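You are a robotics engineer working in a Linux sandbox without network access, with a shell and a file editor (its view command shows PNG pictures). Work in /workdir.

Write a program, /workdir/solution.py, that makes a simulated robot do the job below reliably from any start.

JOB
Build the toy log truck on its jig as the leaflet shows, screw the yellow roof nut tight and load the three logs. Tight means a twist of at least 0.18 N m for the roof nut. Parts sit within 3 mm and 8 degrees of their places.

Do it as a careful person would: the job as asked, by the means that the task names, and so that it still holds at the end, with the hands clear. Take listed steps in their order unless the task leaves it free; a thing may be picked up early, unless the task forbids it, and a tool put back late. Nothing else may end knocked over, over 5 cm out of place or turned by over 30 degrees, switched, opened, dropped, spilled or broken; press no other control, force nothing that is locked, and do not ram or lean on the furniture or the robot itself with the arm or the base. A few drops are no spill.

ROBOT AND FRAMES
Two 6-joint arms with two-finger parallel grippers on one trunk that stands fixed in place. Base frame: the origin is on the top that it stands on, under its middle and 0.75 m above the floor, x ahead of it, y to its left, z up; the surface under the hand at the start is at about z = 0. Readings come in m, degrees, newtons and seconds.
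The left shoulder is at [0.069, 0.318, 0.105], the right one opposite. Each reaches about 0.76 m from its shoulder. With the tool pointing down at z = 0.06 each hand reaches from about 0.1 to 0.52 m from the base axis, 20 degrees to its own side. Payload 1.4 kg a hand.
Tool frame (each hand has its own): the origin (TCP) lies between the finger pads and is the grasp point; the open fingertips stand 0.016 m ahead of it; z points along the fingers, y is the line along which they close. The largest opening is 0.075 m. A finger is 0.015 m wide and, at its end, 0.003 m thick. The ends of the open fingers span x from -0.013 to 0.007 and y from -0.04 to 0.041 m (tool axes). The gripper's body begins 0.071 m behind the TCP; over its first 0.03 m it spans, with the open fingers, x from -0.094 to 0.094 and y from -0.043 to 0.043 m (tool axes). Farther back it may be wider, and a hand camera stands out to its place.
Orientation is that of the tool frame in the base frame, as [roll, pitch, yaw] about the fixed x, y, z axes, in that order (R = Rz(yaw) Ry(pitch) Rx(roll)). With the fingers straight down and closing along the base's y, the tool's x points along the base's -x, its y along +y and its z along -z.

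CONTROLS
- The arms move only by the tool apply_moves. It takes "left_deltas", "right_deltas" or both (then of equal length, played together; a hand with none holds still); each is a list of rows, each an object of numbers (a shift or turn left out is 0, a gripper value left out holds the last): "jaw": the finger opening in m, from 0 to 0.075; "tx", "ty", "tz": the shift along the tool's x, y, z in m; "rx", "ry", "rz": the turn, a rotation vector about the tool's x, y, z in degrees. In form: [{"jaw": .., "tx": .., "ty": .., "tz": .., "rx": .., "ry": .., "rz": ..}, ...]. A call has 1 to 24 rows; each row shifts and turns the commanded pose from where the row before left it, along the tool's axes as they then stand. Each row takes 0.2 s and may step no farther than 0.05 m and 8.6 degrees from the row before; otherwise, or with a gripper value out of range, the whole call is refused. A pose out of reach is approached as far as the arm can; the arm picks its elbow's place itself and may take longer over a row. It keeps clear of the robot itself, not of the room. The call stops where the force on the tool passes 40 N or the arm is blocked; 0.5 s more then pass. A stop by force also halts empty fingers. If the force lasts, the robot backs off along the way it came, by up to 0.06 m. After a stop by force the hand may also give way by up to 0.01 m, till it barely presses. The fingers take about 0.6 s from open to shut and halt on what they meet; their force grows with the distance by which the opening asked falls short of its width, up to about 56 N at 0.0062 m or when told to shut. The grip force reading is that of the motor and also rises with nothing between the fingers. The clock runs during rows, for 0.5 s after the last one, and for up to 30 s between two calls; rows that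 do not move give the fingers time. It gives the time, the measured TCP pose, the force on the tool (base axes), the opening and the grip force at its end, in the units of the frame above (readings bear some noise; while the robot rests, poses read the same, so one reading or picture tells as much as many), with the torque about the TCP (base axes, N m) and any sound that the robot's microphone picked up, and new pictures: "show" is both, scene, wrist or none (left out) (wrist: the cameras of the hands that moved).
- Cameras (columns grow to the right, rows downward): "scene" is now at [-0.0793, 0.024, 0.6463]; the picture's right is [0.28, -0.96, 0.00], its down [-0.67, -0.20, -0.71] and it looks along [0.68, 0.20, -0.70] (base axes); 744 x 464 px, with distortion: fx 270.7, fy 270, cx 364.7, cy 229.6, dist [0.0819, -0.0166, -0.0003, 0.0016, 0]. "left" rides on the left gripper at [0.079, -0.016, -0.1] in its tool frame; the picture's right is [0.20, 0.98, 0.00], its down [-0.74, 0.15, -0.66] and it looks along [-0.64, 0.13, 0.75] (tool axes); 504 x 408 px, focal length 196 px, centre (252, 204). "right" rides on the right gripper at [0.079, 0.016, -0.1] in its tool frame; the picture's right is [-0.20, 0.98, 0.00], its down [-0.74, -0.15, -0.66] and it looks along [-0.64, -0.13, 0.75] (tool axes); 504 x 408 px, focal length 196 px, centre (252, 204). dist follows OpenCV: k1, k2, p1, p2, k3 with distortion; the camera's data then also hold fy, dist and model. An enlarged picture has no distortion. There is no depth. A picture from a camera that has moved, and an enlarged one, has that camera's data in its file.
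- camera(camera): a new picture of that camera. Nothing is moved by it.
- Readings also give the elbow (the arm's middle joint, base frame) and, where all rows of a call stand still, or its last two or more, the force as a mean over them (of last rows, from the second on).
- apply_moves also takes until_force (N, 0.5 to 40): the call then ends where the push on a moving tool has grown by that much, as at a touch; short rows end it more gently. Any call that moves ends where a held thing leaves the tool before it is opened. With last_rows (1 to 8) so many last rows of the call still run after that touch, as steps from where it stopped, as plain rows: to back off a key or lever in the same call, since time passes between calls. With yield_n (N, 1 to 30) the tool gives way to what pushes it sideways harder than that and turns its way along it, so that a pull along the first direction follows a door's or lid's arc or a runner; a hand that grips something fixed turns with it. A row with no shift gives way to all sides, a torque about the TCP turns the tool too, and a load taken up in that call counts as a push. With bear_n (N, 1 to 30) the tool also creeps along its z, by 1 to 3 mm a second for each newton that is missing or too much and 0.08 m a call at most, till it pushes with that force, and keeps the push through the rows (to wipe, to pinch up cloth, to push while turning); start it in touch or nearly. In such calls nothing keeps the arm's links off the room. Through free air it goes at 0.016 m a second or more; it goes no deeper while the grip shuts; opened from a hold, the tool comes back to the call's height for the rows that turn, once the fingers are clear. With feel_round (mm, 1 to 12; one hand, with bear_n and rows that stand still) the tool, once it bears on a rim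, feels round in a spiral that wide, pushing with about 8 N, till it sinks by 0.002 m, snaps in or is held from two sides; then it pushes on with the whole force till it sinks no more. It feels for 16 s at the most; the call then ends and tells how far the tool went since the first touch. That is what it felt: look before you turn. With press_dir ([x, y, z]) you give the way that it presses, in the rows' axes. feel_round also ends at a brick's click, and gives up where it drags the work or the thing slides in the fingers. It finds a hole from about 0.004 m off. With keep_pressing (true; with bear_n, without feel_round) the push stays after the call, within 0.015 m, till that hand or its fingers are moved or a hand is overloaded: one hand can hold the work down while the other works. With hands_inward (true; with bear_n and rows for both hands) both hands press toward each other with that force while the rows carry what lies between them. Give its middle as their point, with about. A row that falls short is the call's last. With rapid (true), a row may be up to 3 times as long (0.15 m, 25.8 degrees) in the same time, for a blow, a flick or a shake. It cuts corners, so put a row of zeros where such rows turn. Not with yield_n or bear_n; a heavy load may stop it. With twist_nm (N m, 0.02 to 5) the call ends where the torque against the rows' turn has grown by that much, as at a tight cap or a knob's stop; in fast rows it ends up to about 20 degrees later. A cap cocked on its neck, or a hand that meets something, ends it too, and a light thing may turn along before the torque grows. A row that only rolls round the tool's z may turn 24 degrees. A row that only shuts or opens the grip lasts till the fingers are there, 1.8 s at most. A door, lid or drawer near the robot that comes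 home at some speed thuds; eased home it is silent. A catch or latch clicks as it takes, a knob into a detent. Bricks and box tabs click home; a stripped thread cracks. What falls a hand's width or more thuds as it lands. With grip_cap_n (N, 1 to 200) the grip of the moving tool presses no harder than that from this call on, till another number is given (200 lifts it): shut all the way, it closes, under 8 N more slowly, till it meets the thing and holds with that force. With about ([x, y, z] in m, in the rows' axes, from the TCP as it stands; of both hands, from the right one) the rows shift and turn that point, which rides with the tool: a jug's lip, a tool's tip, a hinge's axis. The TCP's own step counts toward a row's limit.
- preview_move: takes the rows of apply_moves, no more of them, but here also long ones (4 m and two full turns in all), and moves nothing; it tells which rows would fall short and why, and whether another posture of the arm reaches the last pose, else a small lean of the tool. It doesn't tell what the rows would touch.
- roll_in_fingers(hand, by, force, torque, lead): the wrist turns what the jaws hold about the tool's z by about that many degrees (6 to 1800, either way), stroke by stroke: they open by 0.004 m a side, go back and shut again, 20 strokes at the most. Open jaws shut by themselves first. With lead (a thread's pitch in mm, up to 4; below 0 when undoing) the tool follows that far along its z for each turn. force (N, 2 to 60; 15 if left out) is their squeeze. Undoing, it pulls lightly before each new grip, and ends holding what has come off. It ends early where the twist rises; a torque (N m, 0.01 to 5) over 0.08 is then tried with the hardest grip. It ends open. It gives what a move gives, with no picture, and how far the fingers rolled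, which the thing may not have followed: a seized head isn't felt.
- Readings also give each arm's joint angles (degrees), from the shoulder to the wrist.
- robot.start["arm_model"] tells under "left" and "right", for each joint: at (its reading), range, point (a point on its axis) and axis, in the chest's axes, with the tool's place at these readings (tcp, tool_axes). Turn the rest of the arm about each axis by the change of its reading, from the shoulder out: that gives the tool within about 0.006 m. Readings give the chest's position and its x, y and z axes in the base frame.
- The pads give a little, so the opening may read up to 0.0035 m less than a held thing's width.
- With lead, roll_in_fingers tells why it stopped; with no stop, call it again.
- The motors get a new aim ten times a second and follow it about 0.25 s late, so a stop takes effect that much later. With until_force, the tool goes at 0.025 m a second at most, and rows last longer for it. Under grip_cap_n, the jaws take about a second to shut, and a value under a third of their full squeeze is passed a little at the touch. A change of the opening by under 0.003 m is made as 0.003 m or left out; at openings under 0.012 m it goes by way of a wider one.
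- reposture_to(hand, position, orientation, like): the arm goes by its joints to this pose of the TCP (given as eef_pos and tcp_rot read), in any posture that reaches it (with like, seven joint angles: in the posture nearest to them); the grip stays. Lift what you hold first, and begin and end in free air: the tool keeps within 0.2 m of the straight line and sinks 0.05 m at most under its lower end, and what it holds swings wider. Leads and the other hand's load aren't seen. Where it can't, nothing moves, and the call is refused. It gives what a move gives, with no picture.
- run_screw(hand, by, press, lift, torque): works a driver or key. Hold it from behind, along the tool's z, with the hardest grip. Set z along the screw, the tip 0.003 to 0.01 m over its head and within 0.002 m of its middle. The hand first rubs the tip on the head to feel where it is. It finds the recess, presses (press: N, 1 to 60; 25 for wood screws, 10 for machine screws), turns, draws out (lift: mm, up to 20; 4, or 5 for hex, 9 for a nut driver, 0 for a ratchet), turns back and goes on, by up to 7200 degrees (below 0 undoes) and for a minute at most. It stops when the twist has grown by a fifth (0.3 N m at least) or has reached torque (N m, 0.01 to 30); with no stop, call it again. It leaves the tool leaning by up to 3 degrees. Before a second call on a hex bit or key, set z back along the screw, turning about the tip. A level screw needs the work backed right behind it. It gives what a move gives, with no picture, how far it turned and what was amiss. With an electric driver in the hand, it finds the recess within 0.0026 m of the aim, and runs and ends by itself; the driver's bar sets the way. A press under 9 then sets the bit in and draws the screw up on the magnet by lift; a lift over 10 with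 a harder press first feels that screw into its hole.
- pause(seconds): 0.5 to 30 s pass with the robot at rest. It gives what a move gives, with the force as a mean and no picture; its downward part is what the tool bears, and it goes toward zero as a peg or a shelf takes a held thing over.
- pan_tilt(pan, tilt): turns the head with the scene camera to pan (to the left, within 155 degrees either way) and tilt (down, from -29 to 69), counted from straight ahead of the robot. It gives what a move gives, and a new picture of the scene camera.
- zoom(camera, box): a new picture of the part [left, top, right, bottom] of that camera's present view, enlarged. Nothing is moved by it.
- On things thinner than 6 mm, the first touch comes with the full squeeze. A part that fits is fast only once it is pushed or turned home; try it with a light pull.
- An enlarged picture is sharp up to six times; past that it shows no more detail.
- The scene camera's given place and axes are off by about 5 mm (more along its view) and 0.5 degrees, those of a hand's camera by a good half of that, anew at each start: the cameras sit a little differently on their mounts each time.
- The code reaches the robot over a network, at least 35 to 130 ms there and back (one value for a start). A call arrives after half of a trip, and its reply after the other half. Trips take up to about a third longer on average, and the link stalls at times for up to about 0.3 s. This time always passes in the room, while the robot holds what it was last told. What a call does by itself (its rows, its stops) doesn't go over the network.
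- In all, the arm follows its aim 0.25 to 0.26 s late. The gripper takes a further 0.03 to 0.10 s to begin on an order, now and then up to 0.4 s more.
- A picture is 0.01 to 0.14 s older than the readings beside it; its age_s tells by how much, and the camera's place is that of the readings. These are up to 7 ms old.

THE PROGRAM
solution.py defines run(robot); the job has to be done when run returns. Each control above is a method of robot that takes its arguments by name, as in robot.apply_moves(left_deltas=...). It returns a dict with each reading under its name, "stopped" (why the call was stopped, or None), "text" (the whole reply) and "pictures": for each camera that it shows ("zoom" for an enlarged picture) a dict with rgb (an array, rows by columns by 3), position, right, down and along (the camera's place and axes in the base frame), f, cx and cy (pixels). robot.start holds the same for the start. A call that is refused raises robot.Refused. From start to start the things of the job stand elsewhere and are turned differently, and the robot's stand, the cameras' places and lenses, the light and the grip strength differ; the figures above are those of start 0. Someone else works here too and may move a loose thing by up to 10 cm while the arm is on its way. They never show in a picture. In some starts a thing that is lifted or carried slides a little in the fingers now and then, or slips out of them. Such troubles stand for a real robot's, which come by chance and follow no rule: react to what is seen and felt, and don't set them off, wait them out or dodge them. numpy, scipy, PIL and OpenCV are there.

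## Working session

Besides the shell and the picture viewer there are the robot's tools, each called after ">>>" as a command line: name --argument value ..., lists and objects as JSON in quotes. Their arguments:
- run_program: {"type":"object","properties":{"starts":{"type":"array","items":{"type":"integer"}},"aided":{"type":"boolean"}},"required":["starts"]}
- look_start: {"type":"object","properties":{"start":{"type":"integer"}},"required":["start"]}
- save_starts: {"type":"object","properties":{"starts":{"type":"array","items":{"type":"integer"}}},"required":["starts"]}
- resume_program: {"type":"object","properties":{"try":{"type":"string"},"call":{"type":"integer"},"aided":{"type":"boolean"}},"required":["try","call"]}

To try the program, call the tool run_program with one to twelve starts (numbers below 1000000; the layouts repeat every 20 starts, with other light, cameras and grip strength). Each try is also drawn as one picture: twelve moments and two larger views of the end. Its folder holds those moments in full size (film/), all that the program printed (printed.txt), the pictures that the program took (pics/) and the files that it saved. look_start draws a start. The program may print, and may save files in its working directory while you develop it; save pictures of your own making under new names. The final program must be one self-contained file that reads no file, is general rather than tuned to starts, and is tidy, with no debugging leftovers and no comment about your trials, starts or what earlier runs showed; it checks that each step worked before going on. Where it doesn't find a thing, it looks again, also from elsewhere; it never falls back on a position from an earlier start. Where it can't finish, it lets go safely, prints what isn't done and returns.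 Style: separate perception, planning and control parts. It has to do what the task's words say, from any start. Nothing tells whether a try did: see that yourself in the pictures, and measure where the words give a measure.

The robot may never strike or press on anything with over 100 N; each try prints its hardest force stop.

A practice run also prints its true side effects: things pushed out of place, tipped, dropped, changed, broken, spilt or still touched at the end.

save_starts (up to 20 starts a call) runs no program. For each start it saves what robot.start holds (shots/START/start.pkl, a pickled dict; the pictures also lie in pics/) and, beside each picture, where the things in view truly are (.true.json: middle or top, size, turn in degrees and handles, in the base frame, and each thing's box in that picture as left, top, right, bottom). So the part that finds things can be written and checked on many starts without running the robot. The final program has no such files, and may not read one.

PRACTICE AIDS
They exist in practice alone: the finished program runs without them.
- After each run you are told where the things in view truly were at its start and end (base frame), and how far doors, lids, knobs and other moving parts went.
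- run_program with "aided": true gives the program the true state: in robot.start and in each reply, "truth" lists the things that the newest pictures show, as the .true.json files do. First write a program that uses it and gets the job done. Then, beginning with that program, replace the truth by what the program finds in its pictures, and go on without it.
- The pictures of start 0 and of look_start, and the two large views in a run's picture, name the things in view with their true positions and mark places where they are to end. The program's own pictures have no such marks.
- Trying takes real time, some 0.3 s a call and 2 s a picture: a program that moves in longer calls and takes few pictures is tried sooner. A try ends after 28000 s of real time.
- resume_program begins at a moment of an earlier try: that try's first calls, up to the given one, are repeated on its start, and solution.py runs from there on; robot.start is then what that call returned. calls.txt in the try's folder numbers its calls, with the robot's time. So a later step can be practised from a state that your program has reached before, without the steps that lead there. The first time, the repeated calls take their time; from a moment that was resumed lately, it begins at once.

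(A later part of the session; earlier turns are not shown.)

```bash
cd /workdir; cat src/k_job.py
```

```text
# ======================================================================================================
# Control: the job
# ======================================================================================================

KINDS = (CHASSIS, RACK, CAB, DECK, WHEELS, HOOD, ROOF, NUT, STACK, STAKE, LOG)
LOOKOUTS = ((75, 0.33), (-45, 0.38), (5, 0.34))
HOVER, ENTRY, PRESS = 3 * MM, 7 * MM, 4 * MM
SWAYS = np.array([1.5, 2.0, 2.5, 3.0]) * MM
NUDGED = spread((0.4, 0.4, 0.02), (0.02, 0.02, 0.2))
SNUG, TIGHT = 0.12, 0.4
MOST_ATTEMPTS = 12


class Builder:
    def __init__(self, robot):
        self.bench = Bench(robot.start)
        self.belief, self.hand = self.bench.belief, self.bench.hand
        self.eyes, self.planner, self.arm = Eyes(robot, self.bench), Planner(self.bench), Arm(robot, self.bench)
        self.seated, self.grasp, self.striving = {}, None, None

    # ---- Getting about and finding things ----

    def travel(self, pose):
        self.arm.follow(self.planner.route(pose))

    def back_off(self, height):
        self.arm.follow(self.planner.way_up(np.clip(0.22 - self.hand.pose[2, 3], 0, height)))

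    def go_to_lookout(self, azimuth, reach, height=0.21, lean=20):
        place = self.bench.kinematics.base * (1, 1, 0) + rotation(Z * azimuth * DEG) @ (reach, 0, height)
        self.travel(frame(place, tool_axes(azimuth * DEG, lean * DEG)))

    def get_to_know_the_bench(self):
        eyes = self.eyes
        for lookout in LOOKOUTS:
            self.go_to_lookout(*lookout)
            if self.bench.one(MAT) is None:
                if not eyes.find_mat():
                    continue
                eyes.find_leaflet()
            eyes.survey(KINDS)
            eyes.take_bearings()
        if self.bench.one(CHASSIS) is None:
            raise Mishap("the chassis is not to be seen")
        self.go_to_lookout(0, 0.25, 0.185, 10)
        eyes.take_bearings()
        for opening in (0.025, 0.075):
            self.arm.jaw(opening)
            eyes.calibrate_mount()

    def keep_track(self):
        """Forgets loose things that no longer show in their places, and looks for all that is missing."""
        bench = self.bench
        for kind in KINDS[1:]:
            for thing in bench.loose(kind):
                if thing.missed:
                    bench.forget(thing)
        if any(len(bench.all(kind)) < kind.count for kind in KINDS):
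            self.eyes.survey(KINDS)

    def nearest_loose(self, kind):
        """The nearest loose thing of a kind that a close look through the scene camera does not belie, or None."""
        for _ in range(kind.count + 2):
            thing = min(self.bench.loose(kind), default=None,
                        key=lambda thing: np.linalg.norm(thing.middle() - self.bench.kinematics.base))
            if thing is None or self.eyes.examine("scene", thing):
                break
        return thing if thing in self.bench.things else None

    def find(self, kind):
        """A loose thing of a kind; it is searched for if none is known."""
        self.keep_track()
        for lookout in LOOKOUTS:
            if thing := self.nearest_loose(kind):
                return thing
            self.go_to_lookout(*lookout)
            self.eyes.survey([kind])
            if not self.bench.loose(kind) and (view := self.eyes.take_bearings()):
                self.eyes.adopt([view], kind, 0.5)
        if thing := self.nearest_loose(kind):
            return thing
        raise Mishap(f"no loose {kind.name} is to be seen")

    # ---- Taking ----

    def watch_loose(self, thing, points=None):
        """Measures a loose thing from close by, and forgets it if it is gone."""
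        self.eyes.watch(thing, [self.eyes.picture("left", points)])
        if thing.missed:
            self.bench.forget(thing)
            raise Mishap(f"the {thing.kind.name} is no longer where it was")

    def take(self, thing, grasp):
        arm, hand = self.arm, self.hand
        planned, tool = thing.world(), thing.world() @ grasp.tool

        def above(height):
            return self.within_reach(raised(thing.kind.twin(thing.world(), planned) @ grasp.tool, height))

        self.striving = tool
        arm.jaw(grasp.opening(TAKING_ROOM))
        self.travel(above(LIFT))
        self.eyes.watch(thing, [self.eyes.picture("left")])
        found = self.eyes.examine("left", thing)
        length, angle = distance(above(0), tool)
        if not found or length > 10 * MM or angle > 10 * DEG:
            raise Mishap(f"the {thing.kind.name} lies otherwise than it seemed")
        arm.settle(above(LIFT), 2 * MM)
        for height, points in ((11 * MM, None), (0, thing.surroundings())):
            if arm.lower(above(height), 15 * MM, 5 * MM) > 5 * MM:
                raise Mishap(f"the fingers met something on their way to the {thing.kind.name}")
            self.watch_loose(thing, points)
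        arm.settle(above(0), MM, 2)
        held = inverse(hand.pose) @ thing.kind.twin(thing.world(), planned)
        self.grip(thing, grasp)
        point = transform(held, grasp.point)
        square_up = rotation_between(held[:3, :3] @ grasp.tool[:3, 1], Y)
        held = frame(point * (1, 0, 1), square_up) @ frame(-point) @ held
        if thing.kind in (WHEELS, LOG):
            self.bench.chocks.append((thing.shape, thing.world()))
        self.bench.put_in_hand(thing, held, spread((0.6, 0.3, 0.6), (0.6, 1.2, 0.6)))
        self.grasp = grasp
        arm.follow([self.within_reach(raised(hand.pose, height)) for height in (LIFT / 2, LIFT)])
        self.watch_held(thing)
        self.check_hold(thing)

    def within_reach(self, pose, pivot=None):
        return self.planner.leaned(pose, pose[:3, 3] if pivot is None else pivot, 2 * DEG)

    def grips(self, grasp):
        return -4.5 * MM < self.bench.opening - grasp.width < 2.5 * MM

    def grip(self, thing, grasp):
        self.arm.jaw(0)
        if not self.grips(grasp):
            raise Mishap(f"the fingers did not close on the {thing.kind.name}")

    def watch_held(self, thing, seat=None, height=0.0):
        """Measures the held thing, and if it is at some height above a seat, also the part that it goes onto."""
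        if not self.grips(self.grasp):
            raise Mishap(f"the {thing.kind.name} slipped")
        views, others = [self.eyes.picture("left")], ()
        if seat is not None:
            spot, others = self.bench.seat_pose(seat)[:3, 3] + Z * (height + 8 * MM), [self.bench.one(seat.base)]
            views += [self.eyes.picture("left", corners(spot, 0.022)), self.eyes.picture("scene", corners(spot, 0.05))]
        fits = [fit for fit in self.eyes.watch(thing, views, *others) if fit.count > 30]
        thing.missed = bool(fits) and max(fit.support for fit in fits) < 0.3
        if thing.missed:
            raise Mishap(f"the {thing.kind.name} is no longer between the fingers as it was")

    def check_hold(self, thing):
        """Has the way planned anew if the thing no longer lies between the pads as was planned."""
        length, angle = distance(self.grasp.slid(thing).tool, self.grasp.tool)
        if length > 5 * MM or angle > 7 * DEG:
            self.grasp = self.grasp.slid(thing)
            raise Mishap(f"the {thing.kind.name} slid in the fingers")

    # ---- Leaving ----

    def hand_over(self, thing, seat, transfer, height):
        """The hand pose that has the held thing at a height above its seat."""
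        goal = raised(thing.kind.twin(self.bench.seat_pose(seat), transfer.hand @ thing.pose), height)
        return self.within_reach(goal @ inverse(thing.pose), goal[:3, 3])

    def off_seat(self, thing, seat, point=None):
        """The step from a seat to where a thing is, in the axes of the seat's base, about its middle or another point."""
        local = frame(thing.shape.middle if point is None else point)
        step = difference(thing.world() @ local, thing.kind.twin(self.bench.seat_pose(seat), thing.world()) @ local)
        return (step.reshape(2, 3) @ self.bench.one(seat.base).world()[:3, :3]).ravel()

    def height_over(self, thing, seat):
        return self.off_seat(thing, seat, np.multiply(seat.lead, MM))[2]

    def watch_seat(self, thing, seat, height):
        self.belief.loosen(self.bench.one(CHASSIS), NUDGED)
        self.belief.shake(self.hand, 0.12 * DEG)
        self.watch_held(thing, seat, height)

    def line_up(self, thing, seat, transfer, height):
        for _ in range(4):
            self.check_hold(thing)
            self.arm.settle(self.hand_over(thing, seat, transfer, height), tries=2)
            self.watch_seat(thing, seat, height)
            miss = difference(self.hand_over(thing, seat, transfer, height), self.hand.pose)
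            if np.linalg.norm(miss[:2]) < MM and np.linalg.norm(miss[3:]) < DEG:
                break

    def pass_gate(self, thing, seat, transfer, gate):
        """Lines the thing up just above a height where it must enter, and eases it in."""
        for attempt, sway in enumerate(SWAYS):
            self.line_up(thing, seat, transfer, gate + HOVER)
            self.arm.wiggle(self.hand_over(thing, seat, transfer, gate - ENTRY - attempt * 1.5 * MM), sway)
            self.watch_seat(thing, seat, gate - ENTRY)
            if self.height_over(thing, seat) < gate - 4.2 * MM:
                return
            self.arm.follow([raised(self.hand.pose, gate + HOVER - self.off_seat(thing, seat)[2])])
        raise Mishap(f"the {seat.name} does not go in")

    def slide_down(self, thing, seat, transfer, height, tolerance):
        """Lowers a thing that has entered, looking now and then; where it is held up it is wiggled.

        The last few millimetres are left to its weight if they do not come with one wiggle.
        """
        sways, sway = iter(SWAYS), 0
        while (remaining := self.height_over(thing, seat) - height) > tolerance:
            stage = height + max(remaining - 25 * MM, 0)
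            goal = self.hand_over(thing, seat, transfer, stage or -PRESS)
            if sway:
                self.check_hold(thing)
                self.arm.wiggle(goal, sway)
                tolerance = max(tolerance, 3.5 * MM)
            else:
                self.arm.lower(goal, 13 * MM, 2 * PRESS)
            self.watch_seat(thing, seat, stage)
            held_up = self.height_over(thing, seat) - stage > tolerance
            sway = next(sways, None) if held_up else 0
            if sway is None:
                raise Mishap(f"the {seat.name} sticks on its way down")

    def part_with(self, thing, parent):
        """From now on the held thing is taken to rest on another, or on the bench if that is None."""
        pose = thing.world() if parent is None else inverse(parent.world()) @ thing.world()
        self.belief.reset(thing, pose, parent, spread(1, 1))
        self.grasp = None

    def open_fingers(self, room=LEAVING_ROOM):
        self.arm.jaw(round(min(self.bench.opening + MM + 2 * room, 0.075), 3))

    def let_go(self):
        self.arm.ease(self.hand.pose)
        self.open_fingers()
        self.back_off(35 * MM)

    def put_on_seat(self, thing, seat, transfer):
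        gates = [gate * MM for gate in seat.gates]
        self.travel(self.hand_over(thing, seat, transfer, gates[0] + 10 * MM))
        self.watch_seat(thing, seat, gates[0] + 10 * MM)
        if seat.screwed:
            return self.start_thread(thing, seat, transfer, gates[0])
        for gate in gates:
            if gate < gates[0]:
                self.slide_down(thing, seat, transfer, gate + HOVER + 2 * MM, 4 * MM)
            self.pass_gate(thing, seat, transfer, gate)
        if seat.drop:
            self.slide_down(thing, seat, transfer, seat.drop * MM + HOVER, 2.5 * MM)
            self.line_up(thing, seat, transfer, seat.drop * MM)
        else:
            self.slide_down(thing, seat, transfer, 0.0, 1.3 * MM)
        self.part_with(thing, self.bench.one(CHASSIS))
        self.let_go()

    def put_on_mat(self, thing, transfer):
        def above(height):
            goal = raised(thing.kind.twin(transfer.destination, transfer.hand @ thing.pose), height)
            return self.within_reach(goal @ inverse(thing.pose))

        self.travel(above(LIFT))
        for height, stride, give in ((10 * MM, 10 * MM, 4 * MM), (-1.5 * MM, 3 * MM, 2 * MM)):
            self.eyes.watch(thing, [self.eyes.picture("left")])
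            self.arm.lower(above(height), stride, give)
        self.part_with(thing, None)
        self.let_go()
        self.bench.forget(thing)

    def sits(self, thing, seat, rise=0.0):
        """Whether a thing that was let go is on its seat, or up to `rise` above it; if not it counts as loose."""
        chassis = self.bench.one(CHASSIS)
        nominal = inverse(chassis.world()) @ thing.kind.twin(self.bench.seat_pose(seat), thing.world())
        self.belief.loosen(chassis, NUDGED)
        self.belief.reset(thing, raised(nominal, rise / 2), chassis, spread((1.2, 1.2, 1.2 + rise / 3 / MM), 1.2))
        views = (("left", None), ("left", thing.surroundings()), ("scene", thing.surroundings()))
        support = max(self.eyes.look(camera, points, [thing])[thing].support for camera, points in views)
        miss = self.off_seat(thing, seat)
        height = np.clip(miss[2], 0, rise)
        if support < CONFIRMED or np.linalg.norm(miss[:3] - Z * height) > 2.8 * MM or np.linalg.norm(miss[3:]) > 6 * DEG:
            self.belief.reset(thing, thing.world(), None, spread(2, 2))
            thing.missed = support < CONFIRMED
            return False
        level = raised(nudged(nominal, difference(thing.pose, nominal) * (1, 1, 0, 0, 0, 1)), height)
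        self.belief.reset(thing, level, chassis, spread((0.4, 0.4, 0.2), (0.2, 0.2, 0.4)))
        return True

    # ---- The nut ----

    def start_thread(self, nut, seat, transfer, gate):
        """Sets the nut on the post's tip and screws it on from there."""
        self.line_up(nut, seat, transfer, gate + HOVER)
        self.arm.lower(self.hand_over(nut, seat, transfer, gate - PRESS), 3 * MM, PRESS)
        self.watch_seat(nut, seat, gate)
        height = self.height_over(nut, seat)
        if height > gate + 1.5 * MM or np.linalg.norm(self.off_seat(nut, seat)[:2]) > 4 * MM:
            raise Mishap(f"the {seat.name} is not on the post")
        self.part_with(nut, self.bench.one(CHASSIS))
        self.belief.reset(nut, raised(seat.pose, height), nut.parent, spread((0.2, 0.2, 0.6), 0.2))
        self.screw_down(nut, seat, transfer)

    def return_to_nut(self, nut, seat):
        """Takes hold of a nut that is already on the thread, and screws it on from there."""
        grip = self.planner.grip_in_place(nut, seat)
        self.arm.jaw(grip.grasp.opening(4.5 * MM))
        self.travel(self.within_reach(raised(self.hand_at_nut(nut, grip), 25 * MM)))
        self.watch_nut(nut)
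        self.arm.lower(self.hand_at_nut(nut, grip), 15 * MM, 5 * MM)
        self.arm.settle(self.hand_at_nut(nut, grip))
        self.grip(nut, grip.grasp)
        self.screw_down(nut, seat, grip)

    def hand_at_nut(self, nut, grip, angle=0.0):
        return turned_about(shifted(grip.hand, nut.world()[:3, 3] - grip.destination[:3, 3]), nut.middle(), Z * angle)

    def watch_nut(self, nut):
        self.belief.loosen(self.bench.one(CHASSIS), NUDGED)
        self.belief.loosen(nut, spread((0, 0, 0.5), 0))
        self.belief.shake(self.hand, 0.12 * DEG)
        for camera in ("left", "scene"):
            self.eyes.look(camera, corners(nut.middle(), 0.045), [nut], 3)

    def turn_round_nut(self, nut, grip, goal, stride, sink=0.0, **options):
        """Turns the hand about the post to an angle: the angle that it gets to."""
        def angle():
            return difference(self.hand.pose, self.hand_at_nut(nut, grip))[5]

        angles = np.linspace(angle(), goal, int(abs(goal - angle()) / stride) + 2)[1:]
        self.arm.follow([raised(self.hand_at_nut(nut, grip, angle), -sink) for angle in angles], smooth=False, **options)
        return angle()

    def screw_down(self, nut, seat, grip):
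        """Turns the gripped nut stroke by stroke till it is snug on the roof, and then tightens it."""
        arm, snug, lobe = self.arm, False, 2 * np.pi / NUT_LOBES
        for _ in range(24):
            last, first = self.planner.stroke(self.hand_at_nut(nut, grip), nut.middle())
            if snug:
                while arm.twist() < TIGHT and angle > last + 4 * DEG:
                    self.turn_round_nut(nut, grip, angle := angle - 4 * DEG, np.inf, free=False)
                if arm.twist() >= TIGHT:
                    return self.let_go()
            else:
                stride = (8 if self.height_over(nut, seat) > 2.5 * MM else 4) * DEG
                angle = self.turn_round_nut(nut, grip, last, stride, MM, free=False, twist_nm=SNUG)
                stopped = arm.reply["stopped"]
                self.watch_nut(nut)
                snug = stopped and self.height_over(nut, seat) < 1.5 * MM
            arm.jaw(grip.grasp.opening(4.5 * MM))
            angle += (first - angle) // lobe * lobe
            self.turn_round_nut(nut, grip, angle, 8 * DEG)
            self.watch_nut(nut)
            arm.settle(self.hand_at_nut(nut, grip, angle), MM, 2)
            self.grip(nut, grip.grasp)
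        raise Mishap(f"the {seat.name} does not get tight")

    # ---- The steps ----

    def install(self, seat):
        """Brings a part to its seat, or one hop nearer."""
        thing = self.bench.one(seat.kind)
        if seat.screwed and thing and thing.parent is self.bench.one(CHASSIS):
            self.return_to_nut(thing, seat)
        else:
            thing = self.bench.held() or self.find(seat.kind)
            transfer = self.planner.transfer(thing, seat, self.grasp)
            if self.grasp is None:
                self.take(thing, transfer.grasp)
            self.striving = transfer.hand
            if not transfer.direct:
                return self.put_on_mat(thing, transfer)
            self.put_on_seat(thing, seat, transfer)
        if not self.sits(thing, seat):
            raise Mishap(f"the {seat.name} does not sit in its place")
        self.seated[seat] = thing

    def recover(self, seat, keep_hold):
        """Gets the hand out into free air after a mishap; a part that it still holds is kept or set down on the mat."""
        thing, clear = self.bench.held(), (seat.gates[0] + 10) * MM
        if thing is None:
            self.open_fingers()
            return self.back_off(LIFT)
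        at_seat = np.linalg.norm(self.off_seat(thing, seat)[:2]) < 15 * MM and self.height_over(thing, seat) < clear + 5 * MM
        self.arm.jaw(0)
        if self.bench.opening < 3 * MM:
            self.part_with(thing, None)
            self.back_off(LIFT)
            if not at_seat:
                self.bench.forget(thing)
            elif self.sits(thing, seat, seat.screwed * (seat.gates[0] + 1) * MM) and not seat.screwed:
                self.seated[seat] = thing
            return
        if at_seat:
            self.travel(self.hand_over(thing, seat, Transfer(self.grasp, self.hand.pose, None, True), clear))
        if thing.missed or not (keep_hold and self.grips(self.grasp)):
            self.put_on_mat(thing, self.planner.setting_down(thing, self.grasp))

    def complete(self, seat):
        """Tries a step till it has worked or has been tried too often, shunning the hand poses at which it failed."""
        self.bench.shunned.clear()
        for attempt in range(1, MOST_ATTEMPTS + 1):
            try:
                self.striving = self.hand.pose
                self.install(seat)
            except Mishap as mishap:
                print(f"{seat.name}: {mishap}")
                self.bench.shunned.append(self.striving)
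                try:
                    self.recover(seat, keep_hold=attempt % 3 and attempt < MOST_ATTEMPTS)
                except Mishap as second:
                    print(f"{seat.name}: {second}")
            if seat in self.seated:
                return
        raise Mishap(f"the {seat.name} could not be put in its place")

    def inspect(self):
        """Looks the truck over from two sides; a part that clearly shows in neither no longer counts as seated."""
        self.go_to_lookout(*LOOKOUTS[0])
        truck = self.bench.one(CHASSIS).surroundings()
        views = [self.eyes.look(camera, truck, self.seated.values()) for camera in self.bench.cameras]
        for seat, thing in list(self.seated.items()):
            supports = [fits[thing].support for fits in views if fits[thing].count > 25]
            if supports and max(supports) < 0.2:
                self.bench.forget(self.seated.pop(seat))

    def build(self, steps):
        self.get_to_know_the_bench()
        for _ in range(2):
            for seat in steps:
                if seat not in self.seated:
                    self.complete(seat)
            self.inspect()
            if len(self.seated) == len(steps):
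                return

    def withdraw(self):
        """Sets down whatever is still held, and lifts the hand clear."""
        thing = self.bench.held()
        if thing is not None:
            self.put_on_mat(thing, self.planner.setting_down(thing, self.grasp))
        self.back_off(LIFT)


def run(robot):
    builder, steps = Builder(robot), leaflet_steps()
    for action in (lambda: builder.build(steps), builder.withdraw):
        try:
            action()
        except (Mishap, robot.Refused) as trouble:
            print(f"Stopped: {trouble}")
    undone = [seat.name for seat in steps if seat not in builder.seated]
    print(f"Not done: {', '.join(undone)}." if undone else "The truck is built, its roof nut is tight and the logs are loaded.")
```

```bash
cd /workdir; cat src/i_planner.py
```

```text
# ======================================================================================================
# Planning: grasps, and ways for the hand
# ======================================================================================================

LIFT = 40 * MM
TAKING_ROOM, LEAVING_ROOM = 7.5 * MM, 3.0 * MM
GRIP_DEPTHS = {2.0: 0.0, 6.0: 0.1, 9.0: 0.3, 11.0: 0.8, 12.5: 2.0}
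JOINT_MARGIN = 4 * DEG


class Mishap(Exception):
    """A step did not work out."""


@dataclass(eq=False)
class Grasp:
    """The tool's pose in the frame of the thing that it holds, and the point between the pads."""
    tool: np.ndarray
    point: np.ndarray
    width: float
    cost: float

    def opening(self, room):
        return round(float(np.clip(self.width + 2 * room, 0.014, 0.075)), 3)

    def turned(self, symmetry):
        return Grasp(symmetry @ self.tool, transform(symmetry, self.point), self.width, self.cost)

    def slid(self, thing):
        """The grasp as it is now that the held thing has slid and turned between the pads."""
        planned = inverse(self.tool)
        step = difference(thing.kind.twin(thing.pose, planned), planned) * (1, 0, 1, 0, 1, 0)
        return Grasp(inverse(nudged(planned, step)), self.point, self.width, 0.0)


@lru_cache(maxsize=None)
def grasps_of(kind):
    grasps, angles = [], np.arange(0, 360, 10 if len(kind.symmetries) >= ROUND else 3) * DEG
    for grip, sign, (depth, cost) in itertools.product(kind.grips, (-1, 1), GRIP_DEPTHS.items()):
        closing, point = sign * grip.closing, np.multiply(grip.point, MM)
        ways = [rotation(closing * angle) @ np.roll(closing, 1) for angle in angles]
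        for along in ways if grip.along is None else [grip.along]:
            axes = np.column_stack([cross(closing, along), closing, along])
            tool = frame(point + axes @ (grip.inset, 0, -depth) * MM, axes)
            grasps.append(Grasp(tool, point, grip.width * MM, grip.cost + cost))
    return grasps


@lru_cache(maxsize=None)
def fits_between_pads(kind, grasp):
    return gap(hand_shape(round(grasp.width + 1.5 * MM, 4)), grasp.tool, [(kind.shape, np.eye(4))], MM) > 0


class Station:
    """A pose at which a thing is taken or left, with the cost of each grasp there in each of the thing's symmetries.

    The costs begin as lower bounds, and take in collisions and sight only as the search comes to them.
    """

    def __init__(self, bench, thing, grasps, pose, room=TAKING_ROOM, lift=LIFT, most_lean=75 * DEG):
        self.bench, self.thing, self.grasps, self.pose, self.room, self.lift = bench, thing, grasps, pose, room, lift
        tools = pose @ np.array(thing.kind.symmetries) @ np.array([grasp.tool for grasp in self.grasps])[:, None]
        lean = np.arccos(np.clip(-tools[..., 2, 2], -1, 1))
        possible = lean < most_lean
        tools, hand = tools[possible], hand_shape(self.grasps[0].opening(room))
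        outermost = hand.points[ConvexHull(hand.points).vertices]
        floor = (tools[:, 2, :3] @ outermost.T).min(1) + tools[:, 2, 3] - bench.level(pose[:3, 3])
        joints, lifted = (bench.hand.joints_for(raised(tools, height)) for height in (0, 0.75 * lift))
        margin = np.minimum(bench.kinematics.margin(joints), bench.kinematics.margin(lifted))
        costs = ((lean[possible] / 0.6) ** 2 + (joints[:, 5] / 3) ** 2
                 + np.maximum(1.5 - margin / (10 * DEG), 0) + np.maximum(1 - floor / (3 * MM), 0))
        for failed in bench.shunned:
            apart = np.sum((tools - failed)[:, :3, 3] ** 2, 1) / 0.02 ** 2 + np.sum((tools - failed)[:, :3, :3] ** 2, (1, 2)) / 0.4
            costs += 0.7 * np.exp(-apart)
        self.costs = np.full(lean.shape, np.inf, np.float32)
        self.costs[possible] = np.where((margin > JOINT_MARGIN) & (floor > 0), costs, np.inf)
        self.costs += np.float32([[grasp.cost / 2] for grasp in self.grasps])
        self.checked = np.zeros(lean.shape, bool)
        self.least, self.doubt = self.costs.min(1), 0.0

    def prefer_long_strokes(self):
        """For a round thing that is to be turned: a grasp costs more for each turn of it nearby that is out of reach."""
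        barred = sum(np.isinf(np.roll(self.costs, steps, 1)) for steps in range(-7, 8))
        self.costs += np.where(barred > 4, np.inf, 0.25 * barred)
        self.least = self.costs.min(1)

    def best(self, index):
        return self.grasps[index].turned(self.thing.kind.symmetries[self.costs[index].argmin()])

    def confirm(self, index):
        """Whether a grasp's least cost was final. If not it is worked out, and the hope for the others sinks a little."""
        entry = index, self.costs[index].argmin()
        if self.checked[entry]:
            return True
        self.checked[entry] = True
        if fits_between_pads(self.thing.kind, self.grasps[index]):
            self.costs[entry] += self.surroundings_cost(self.best(index)) - self.doubt
        else:
            self.costs[index] = np.inf
        if np.isfinite(self.costs[entry]):
            self.doubt += 0.015
            self.costs[~self.checked] += 0.015
        self.least = self.costs.min(1)
        return False

    def surroundings_cost(self, grasp):
        """What a grasp loses by passing close to other things, and by their hiding the thing from the hand camera."""
        bench, shape, hand = self.bench, self.thing.shape, hand_shape(grasp.opening(self.room))
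        tool, bodies, room = self.pose @ grasp.tool, bench.obstacles(self.thing), 8 * MM
        for height in np.linspace(0, self.lift, 3 + int(self.lift / 0.04)):
            pose = raised(tool, height)
            room = gap(hand, pose, bodies + bench.own_limbs(pose), room)
            if room < 1.2 * MM or gap(hand, pose, [(shape, self.pose), *bench.ground()], MM) < 0:
                return np.inf
        points, eye = transform(self.pose, shape.probes[::3]), transform(tool, bench.mount[:3, 3])
        hidden = np.any([other.hides(transform(inverse(pose), points), transform(inverse(pose), eye))
                         for other, pose in bodies], 0)
        return (1 - room / (8 * MM)) * 2 + hidden.mean() * 2


class InHand:
    """Stands for the station of a thing that is already held, by the first of the grasps."""

    def __init__(self, grasps):
        self.grasps, self.least = grasps, np.r_[0, np.full(len(grasps) - 1, np.inf)]

    def best(self, index):
        return self.grasps[index]

    def confirm(self, _):
        return True


@dataclass
class Transfer:
    """How a thing is taken, and the hand's pose where it is left: on its seat, or on the mat to be taken anew."""
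    grasp: Grasp
    hand: np.ndarray
    destination: np.ndarray
    direct: bool

    @classmethod
    def of(cls, take, leave, index, direct):
        return cls(take.best(index), leave.pose @ leave.best(index).tool, leave.pose, direct)


def cheapest_chain(start, layers, goal):
    """The cheapest hops from start to goal through one (leave, take, cost) of each layer: (take, leave, grasp index)."""
    while True:
        holding, choices = goal.least, []
        for layer in reversed(layers):
            onward = np.array([take.least for _, take, _ in layer]) + holding
            totals = np.array([leave.least + cost for leave, _, cost in layer]) + onward.min(1)[:, None]
            choices.insert(0, (totals.argmin(0), onward.argmin(1)))
            holding = totals.min(0)
        take, index, hops = start, (start.least + holding).argmin(), []
        if not np.isfinite(start.least[index] + holding[index]):
            return None
        for layer, (stop_for, grasp_after) in zip(layers, choices):
            hops.append((take, layer[stop_for[index]][0], index))
            take, index = layer[stop_for[index]][1], grasp_after[stop_for[index]]
        hops.append((take, goal, index))
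        if all([station.confirm(index) for take, leave, index in hops for station in (take, leave)]):
            return hops


class Planner:
    def __init__(self, bench):
        self.bench, self.kinematics = bench, bench.kinematics

    def seat_station(self, thing, seat, grasps):
        station = Station(self.bench, thing, grasps, raised(self.bench.seat_pose(seat), seat.drop * MM), LEAVING_ROOM,
                          (seat.gates[0] - seat.drop + 10) * MM, (15 if seat.screwed else 75) * DEG)
        if seat.screwed:
            station.prefer_long_strokes()
        return station

    def transfer(self, thing, seat, held_by=None):
        """The next hop that brings a thing to its seat, by way of up to two stops on the mat if need be."""
        grasps = ([held_by] if held_by else []) + grasps_of(thing.kind)
        start = InHand(grasps) if held_by else Station(self.bench, thing, grasps, thing.world())
        goal = self.seat_station(thing, seat, grasps)
        hops = cheapest_chain(start, [], goal)
        if hops is None:
            stops = self.stops(thing, grasps)
            hops = stops and (cheapest_chain(start, [stops], goal) or cheapest_chain(start, [stops, stops], goal))
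        if not hops:
            raise Mishap(f"no way is found to bring the {seat.name} from where it is to its place")
        return Transfer.of(*hops[0], direct=len(hops) == 1)

    def grip_in_place(self, thing, seat):
        """How the hand can hold a thing that is on its seat."""
        station = self.seat_station(thing, seat, grasps_of(thing.kind))
        hops = cheapest_chain(station, [], station)
        if hops is None:
            raise Mishap(f"the {seat.name} cannot be gripped in its place")
        return Transfer.of(*hops[0], direct=True)

    def setting_down(self, thing, grasp):
        """A way to be rid of a held thing at a free spot: in a steady rest if there is one, else as it hangs."""
        stops = self.stops(thing, [grasp])
        hops = stops and cheapest_chain(InHand([grasp]), [stops], InHand([grasp]))
        if hops:
            return Transfer.of(*hops[0], direct=False)
        spot, hand, base = self.free_spot(thing), self.bench.hand.pose, self.kinematics.base
        hand = turned_about(hand, base, Z * angle_about(Z, thing.middle() - base, spot - base))
        middle = transform(hand @ thing.pose, thing.shape.middle)
        hand = shifted(hand, np.r_[spot[:2] - middle[:2], spot[2] - self.lowest(hand)])
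        return Transfer(grasp, hand, hand @ thing.pose, False)

    def free_spot(self, thing):
        """The place on the mat with the most room round it, within easy reach."""
        bench = self.bench
        x, y = (np.arange(-size / 2 + 50, size / 2 - 49, 20) * MM for size in MAT_SIZE)
        spots = transform(bench.one(MAT).pose, [(*spot, MAT_TOP * MM) for spot in itertools.product(x, y)])
        points = np.vstack([transform(pose, shape.probes[::5]) for shape, pose in bench.obstacles(thing) + bench.chocks])
        room = np.linalg.norm(spots[:, None, :2] - points[:, :2], axis=2).min(1)
        reach = np.linalg.norm((spots - self.kinematics.base)[:, :2], axis=1)
        return spots[np.argmax(np.minimum(room, thing.shape.radius + 0.09) - 0.5 * np.maximum(np.abs(reach - 0.32) - 0.04, 0))]

    def stops(self, thing, grasps):
        """(leave, take, cost) for each steady way to put a thing down at a free spot."""
        bench, shape, spot, stops = self.bench, thing.shape, self.free_spot(thing), []
        for rest in (rest for rest in thing.kind.rests if rest.period or rest.forgives):
            for yaw in np.arange(0, max(rest.period, 1), 30) * DEG:
                pose = rest.pose(0, 0, spot[2], yaw)
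                pose = shifted(pose, (spot - transform(pose, shape.middle)) * (1, 1, 0))
                if gap(shape, pose, bench.obstacles(thing)) < 12 * MM:
                    continue
                take = Station(bench, thing, grasps, pose)
                stops.append((take, take, 0.0))
                for way in np.arange(0, 360, 90 if rest.period else 30) * DEG if rest.forgives else ():
                    leaning = nudged(pose, np.r_[0, 0, 0, rotation(Z * (yaw + way)) @ X * rest.forgives * DEG])
                    leaning = raised(leaning, spot[2] - transform(leaning, shape.points)[:, 2].min())
                    stops.append((Station(bench, thing, grasps, leaning), take, 1.0))
        return stops

    def reachable(self, poses, margin=DEG):
        return self.kinematics.margin(self.bench.hand.joints_for(np.asarray(poses))) > margin

    def leaned(self, pose, pivot, margin):
        """The pose with the fingers leaning outward, about a point, as far as the joints need to keep a margin."""
        axis = cross(unit((pose[:3, 3] - self.kinematics.base) * (1, 1, 0)), Z)
        poses = np.array([turned_about(pose, pivot, axis * lean * DEG) for lean in (*range(9), *range(9, 60, 3))])
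        return poses[np.argmax(self.reachable(poses, margin))]

    def lifted(self, pose, height):
        """The pose at a height, unless it is higher already."""
        pose = raised(pose, max(height - pose[2, 3], 0))
        return self.leaned(pose, pose[:3, 3], JOINT_MARGIN)

    def line(self, start, end):
        step = difference(end, start)
        count = int(np.linalg.norm(step[:3]) / 0.012 + np.linalg.norm(step[3:]) / (6 * DEG)) + 1
        return [nudged(start, step * share) for share in np.arange(1, count + 1) / count]

    def swing(self, start, end):
        """Poses along which all joints turn evenly."""
        first, last = self.bench.hand.joints_for(start), self.bench.hand.joints_for(end)
        count = int(np.abs(last - first) @ (0.35, 0.3, 0.3, 0.1, 0.1, 0.12) / 0.014) + 1
        return [self.bench.hand.pose_at(first + (last - first) * share) for share in np.arange(1, count + 1) / count]

    def room(self, pose, limit):
        """The room round the hand and what it holds."""
        bench, held = self.bench, self.bench.held()
        bodies = bench.obstacles(held) + bench.own_limbs(pose) + bench.ground()
        limit = gap(hand_shape(round(bench.opening, 3)), pose, bodies, limit)
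        return limit if held is None else gap(held.shape, pose @ held.pose, bodies, limit)

    def lowest(self, pose):
        """The height of the lowest point of the hand and what it holds."""
        held = self.bench.held()
        bodies = [(hand_shape(0.075), pose)] + ([] if held is None else [(held.shape, pose @ held.pose)])
        return min(transform(body_pose, shape.points)[:, 2].min() for shape, body_pose in bodies)

    def stroke(self, pose, point):
        """How far the hand can turn from a pose about the upright through a point: (clockwise, anticlockwise)."""
        limits = []
        for way in (-1, 1):
            angles = way * np.arange(0, 120, 4) * DEG
            poses = np.array([turned_about(raised(pose, 2 * MM), point, Z * angle) for angle in angles])
            limits.append(angles[max(np.cumprod(self.reachable(poses, JOINT_MARGIN)).sum() - 1, 0)])
        return limits

    def way_up(self, rise):
        start = self.bench.hand.pose
        return [self.lifted(start, start[2, 3] + height) for height in np.linspace(0, rise, 5)[1:]]

    def route(self, goal):
        """Poses that lead the hand to a goal: up, across and down. It crosses above things that it may not know of."""
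        start = self.bench.hand.pose
        step = difference(goal, start)
        if np.linalg.norm(step[:2]) < 10 * MM and np.linalg.norm(step[3:]) < 12 * DEG:
            return self.line(start, goal)
        unknown = 0.085 if self.bench.one(CHASSIS) else 0.15
        first_room, last_room = (self.room(pose, 0.012) - 1.5 * MM for pose in (start, goal))
        for wanted, height in itertools.product((0.018, 0.009, 0.003), np.arange(0.1, 0.32, 0.015)):
            first, last = self.lifted(start, height), self.lifted(goal, height)
            up, down = self.line(start, first), self.line(last, goal)
            if min(self.lowest(first), self.lowest(last)) > unknown and self.reachable([first, last, *down]).all():
                across = self.swing(first, last)
                legs = (across, wanted), (up, min(first_room, wanted)), (down, min(last_room, wanted))
                if all(self.room(pose, need) >= need for poses, need in legs for pose in poses):
                    return up + across + down
        raise Mishap("the hand has no free way")
```

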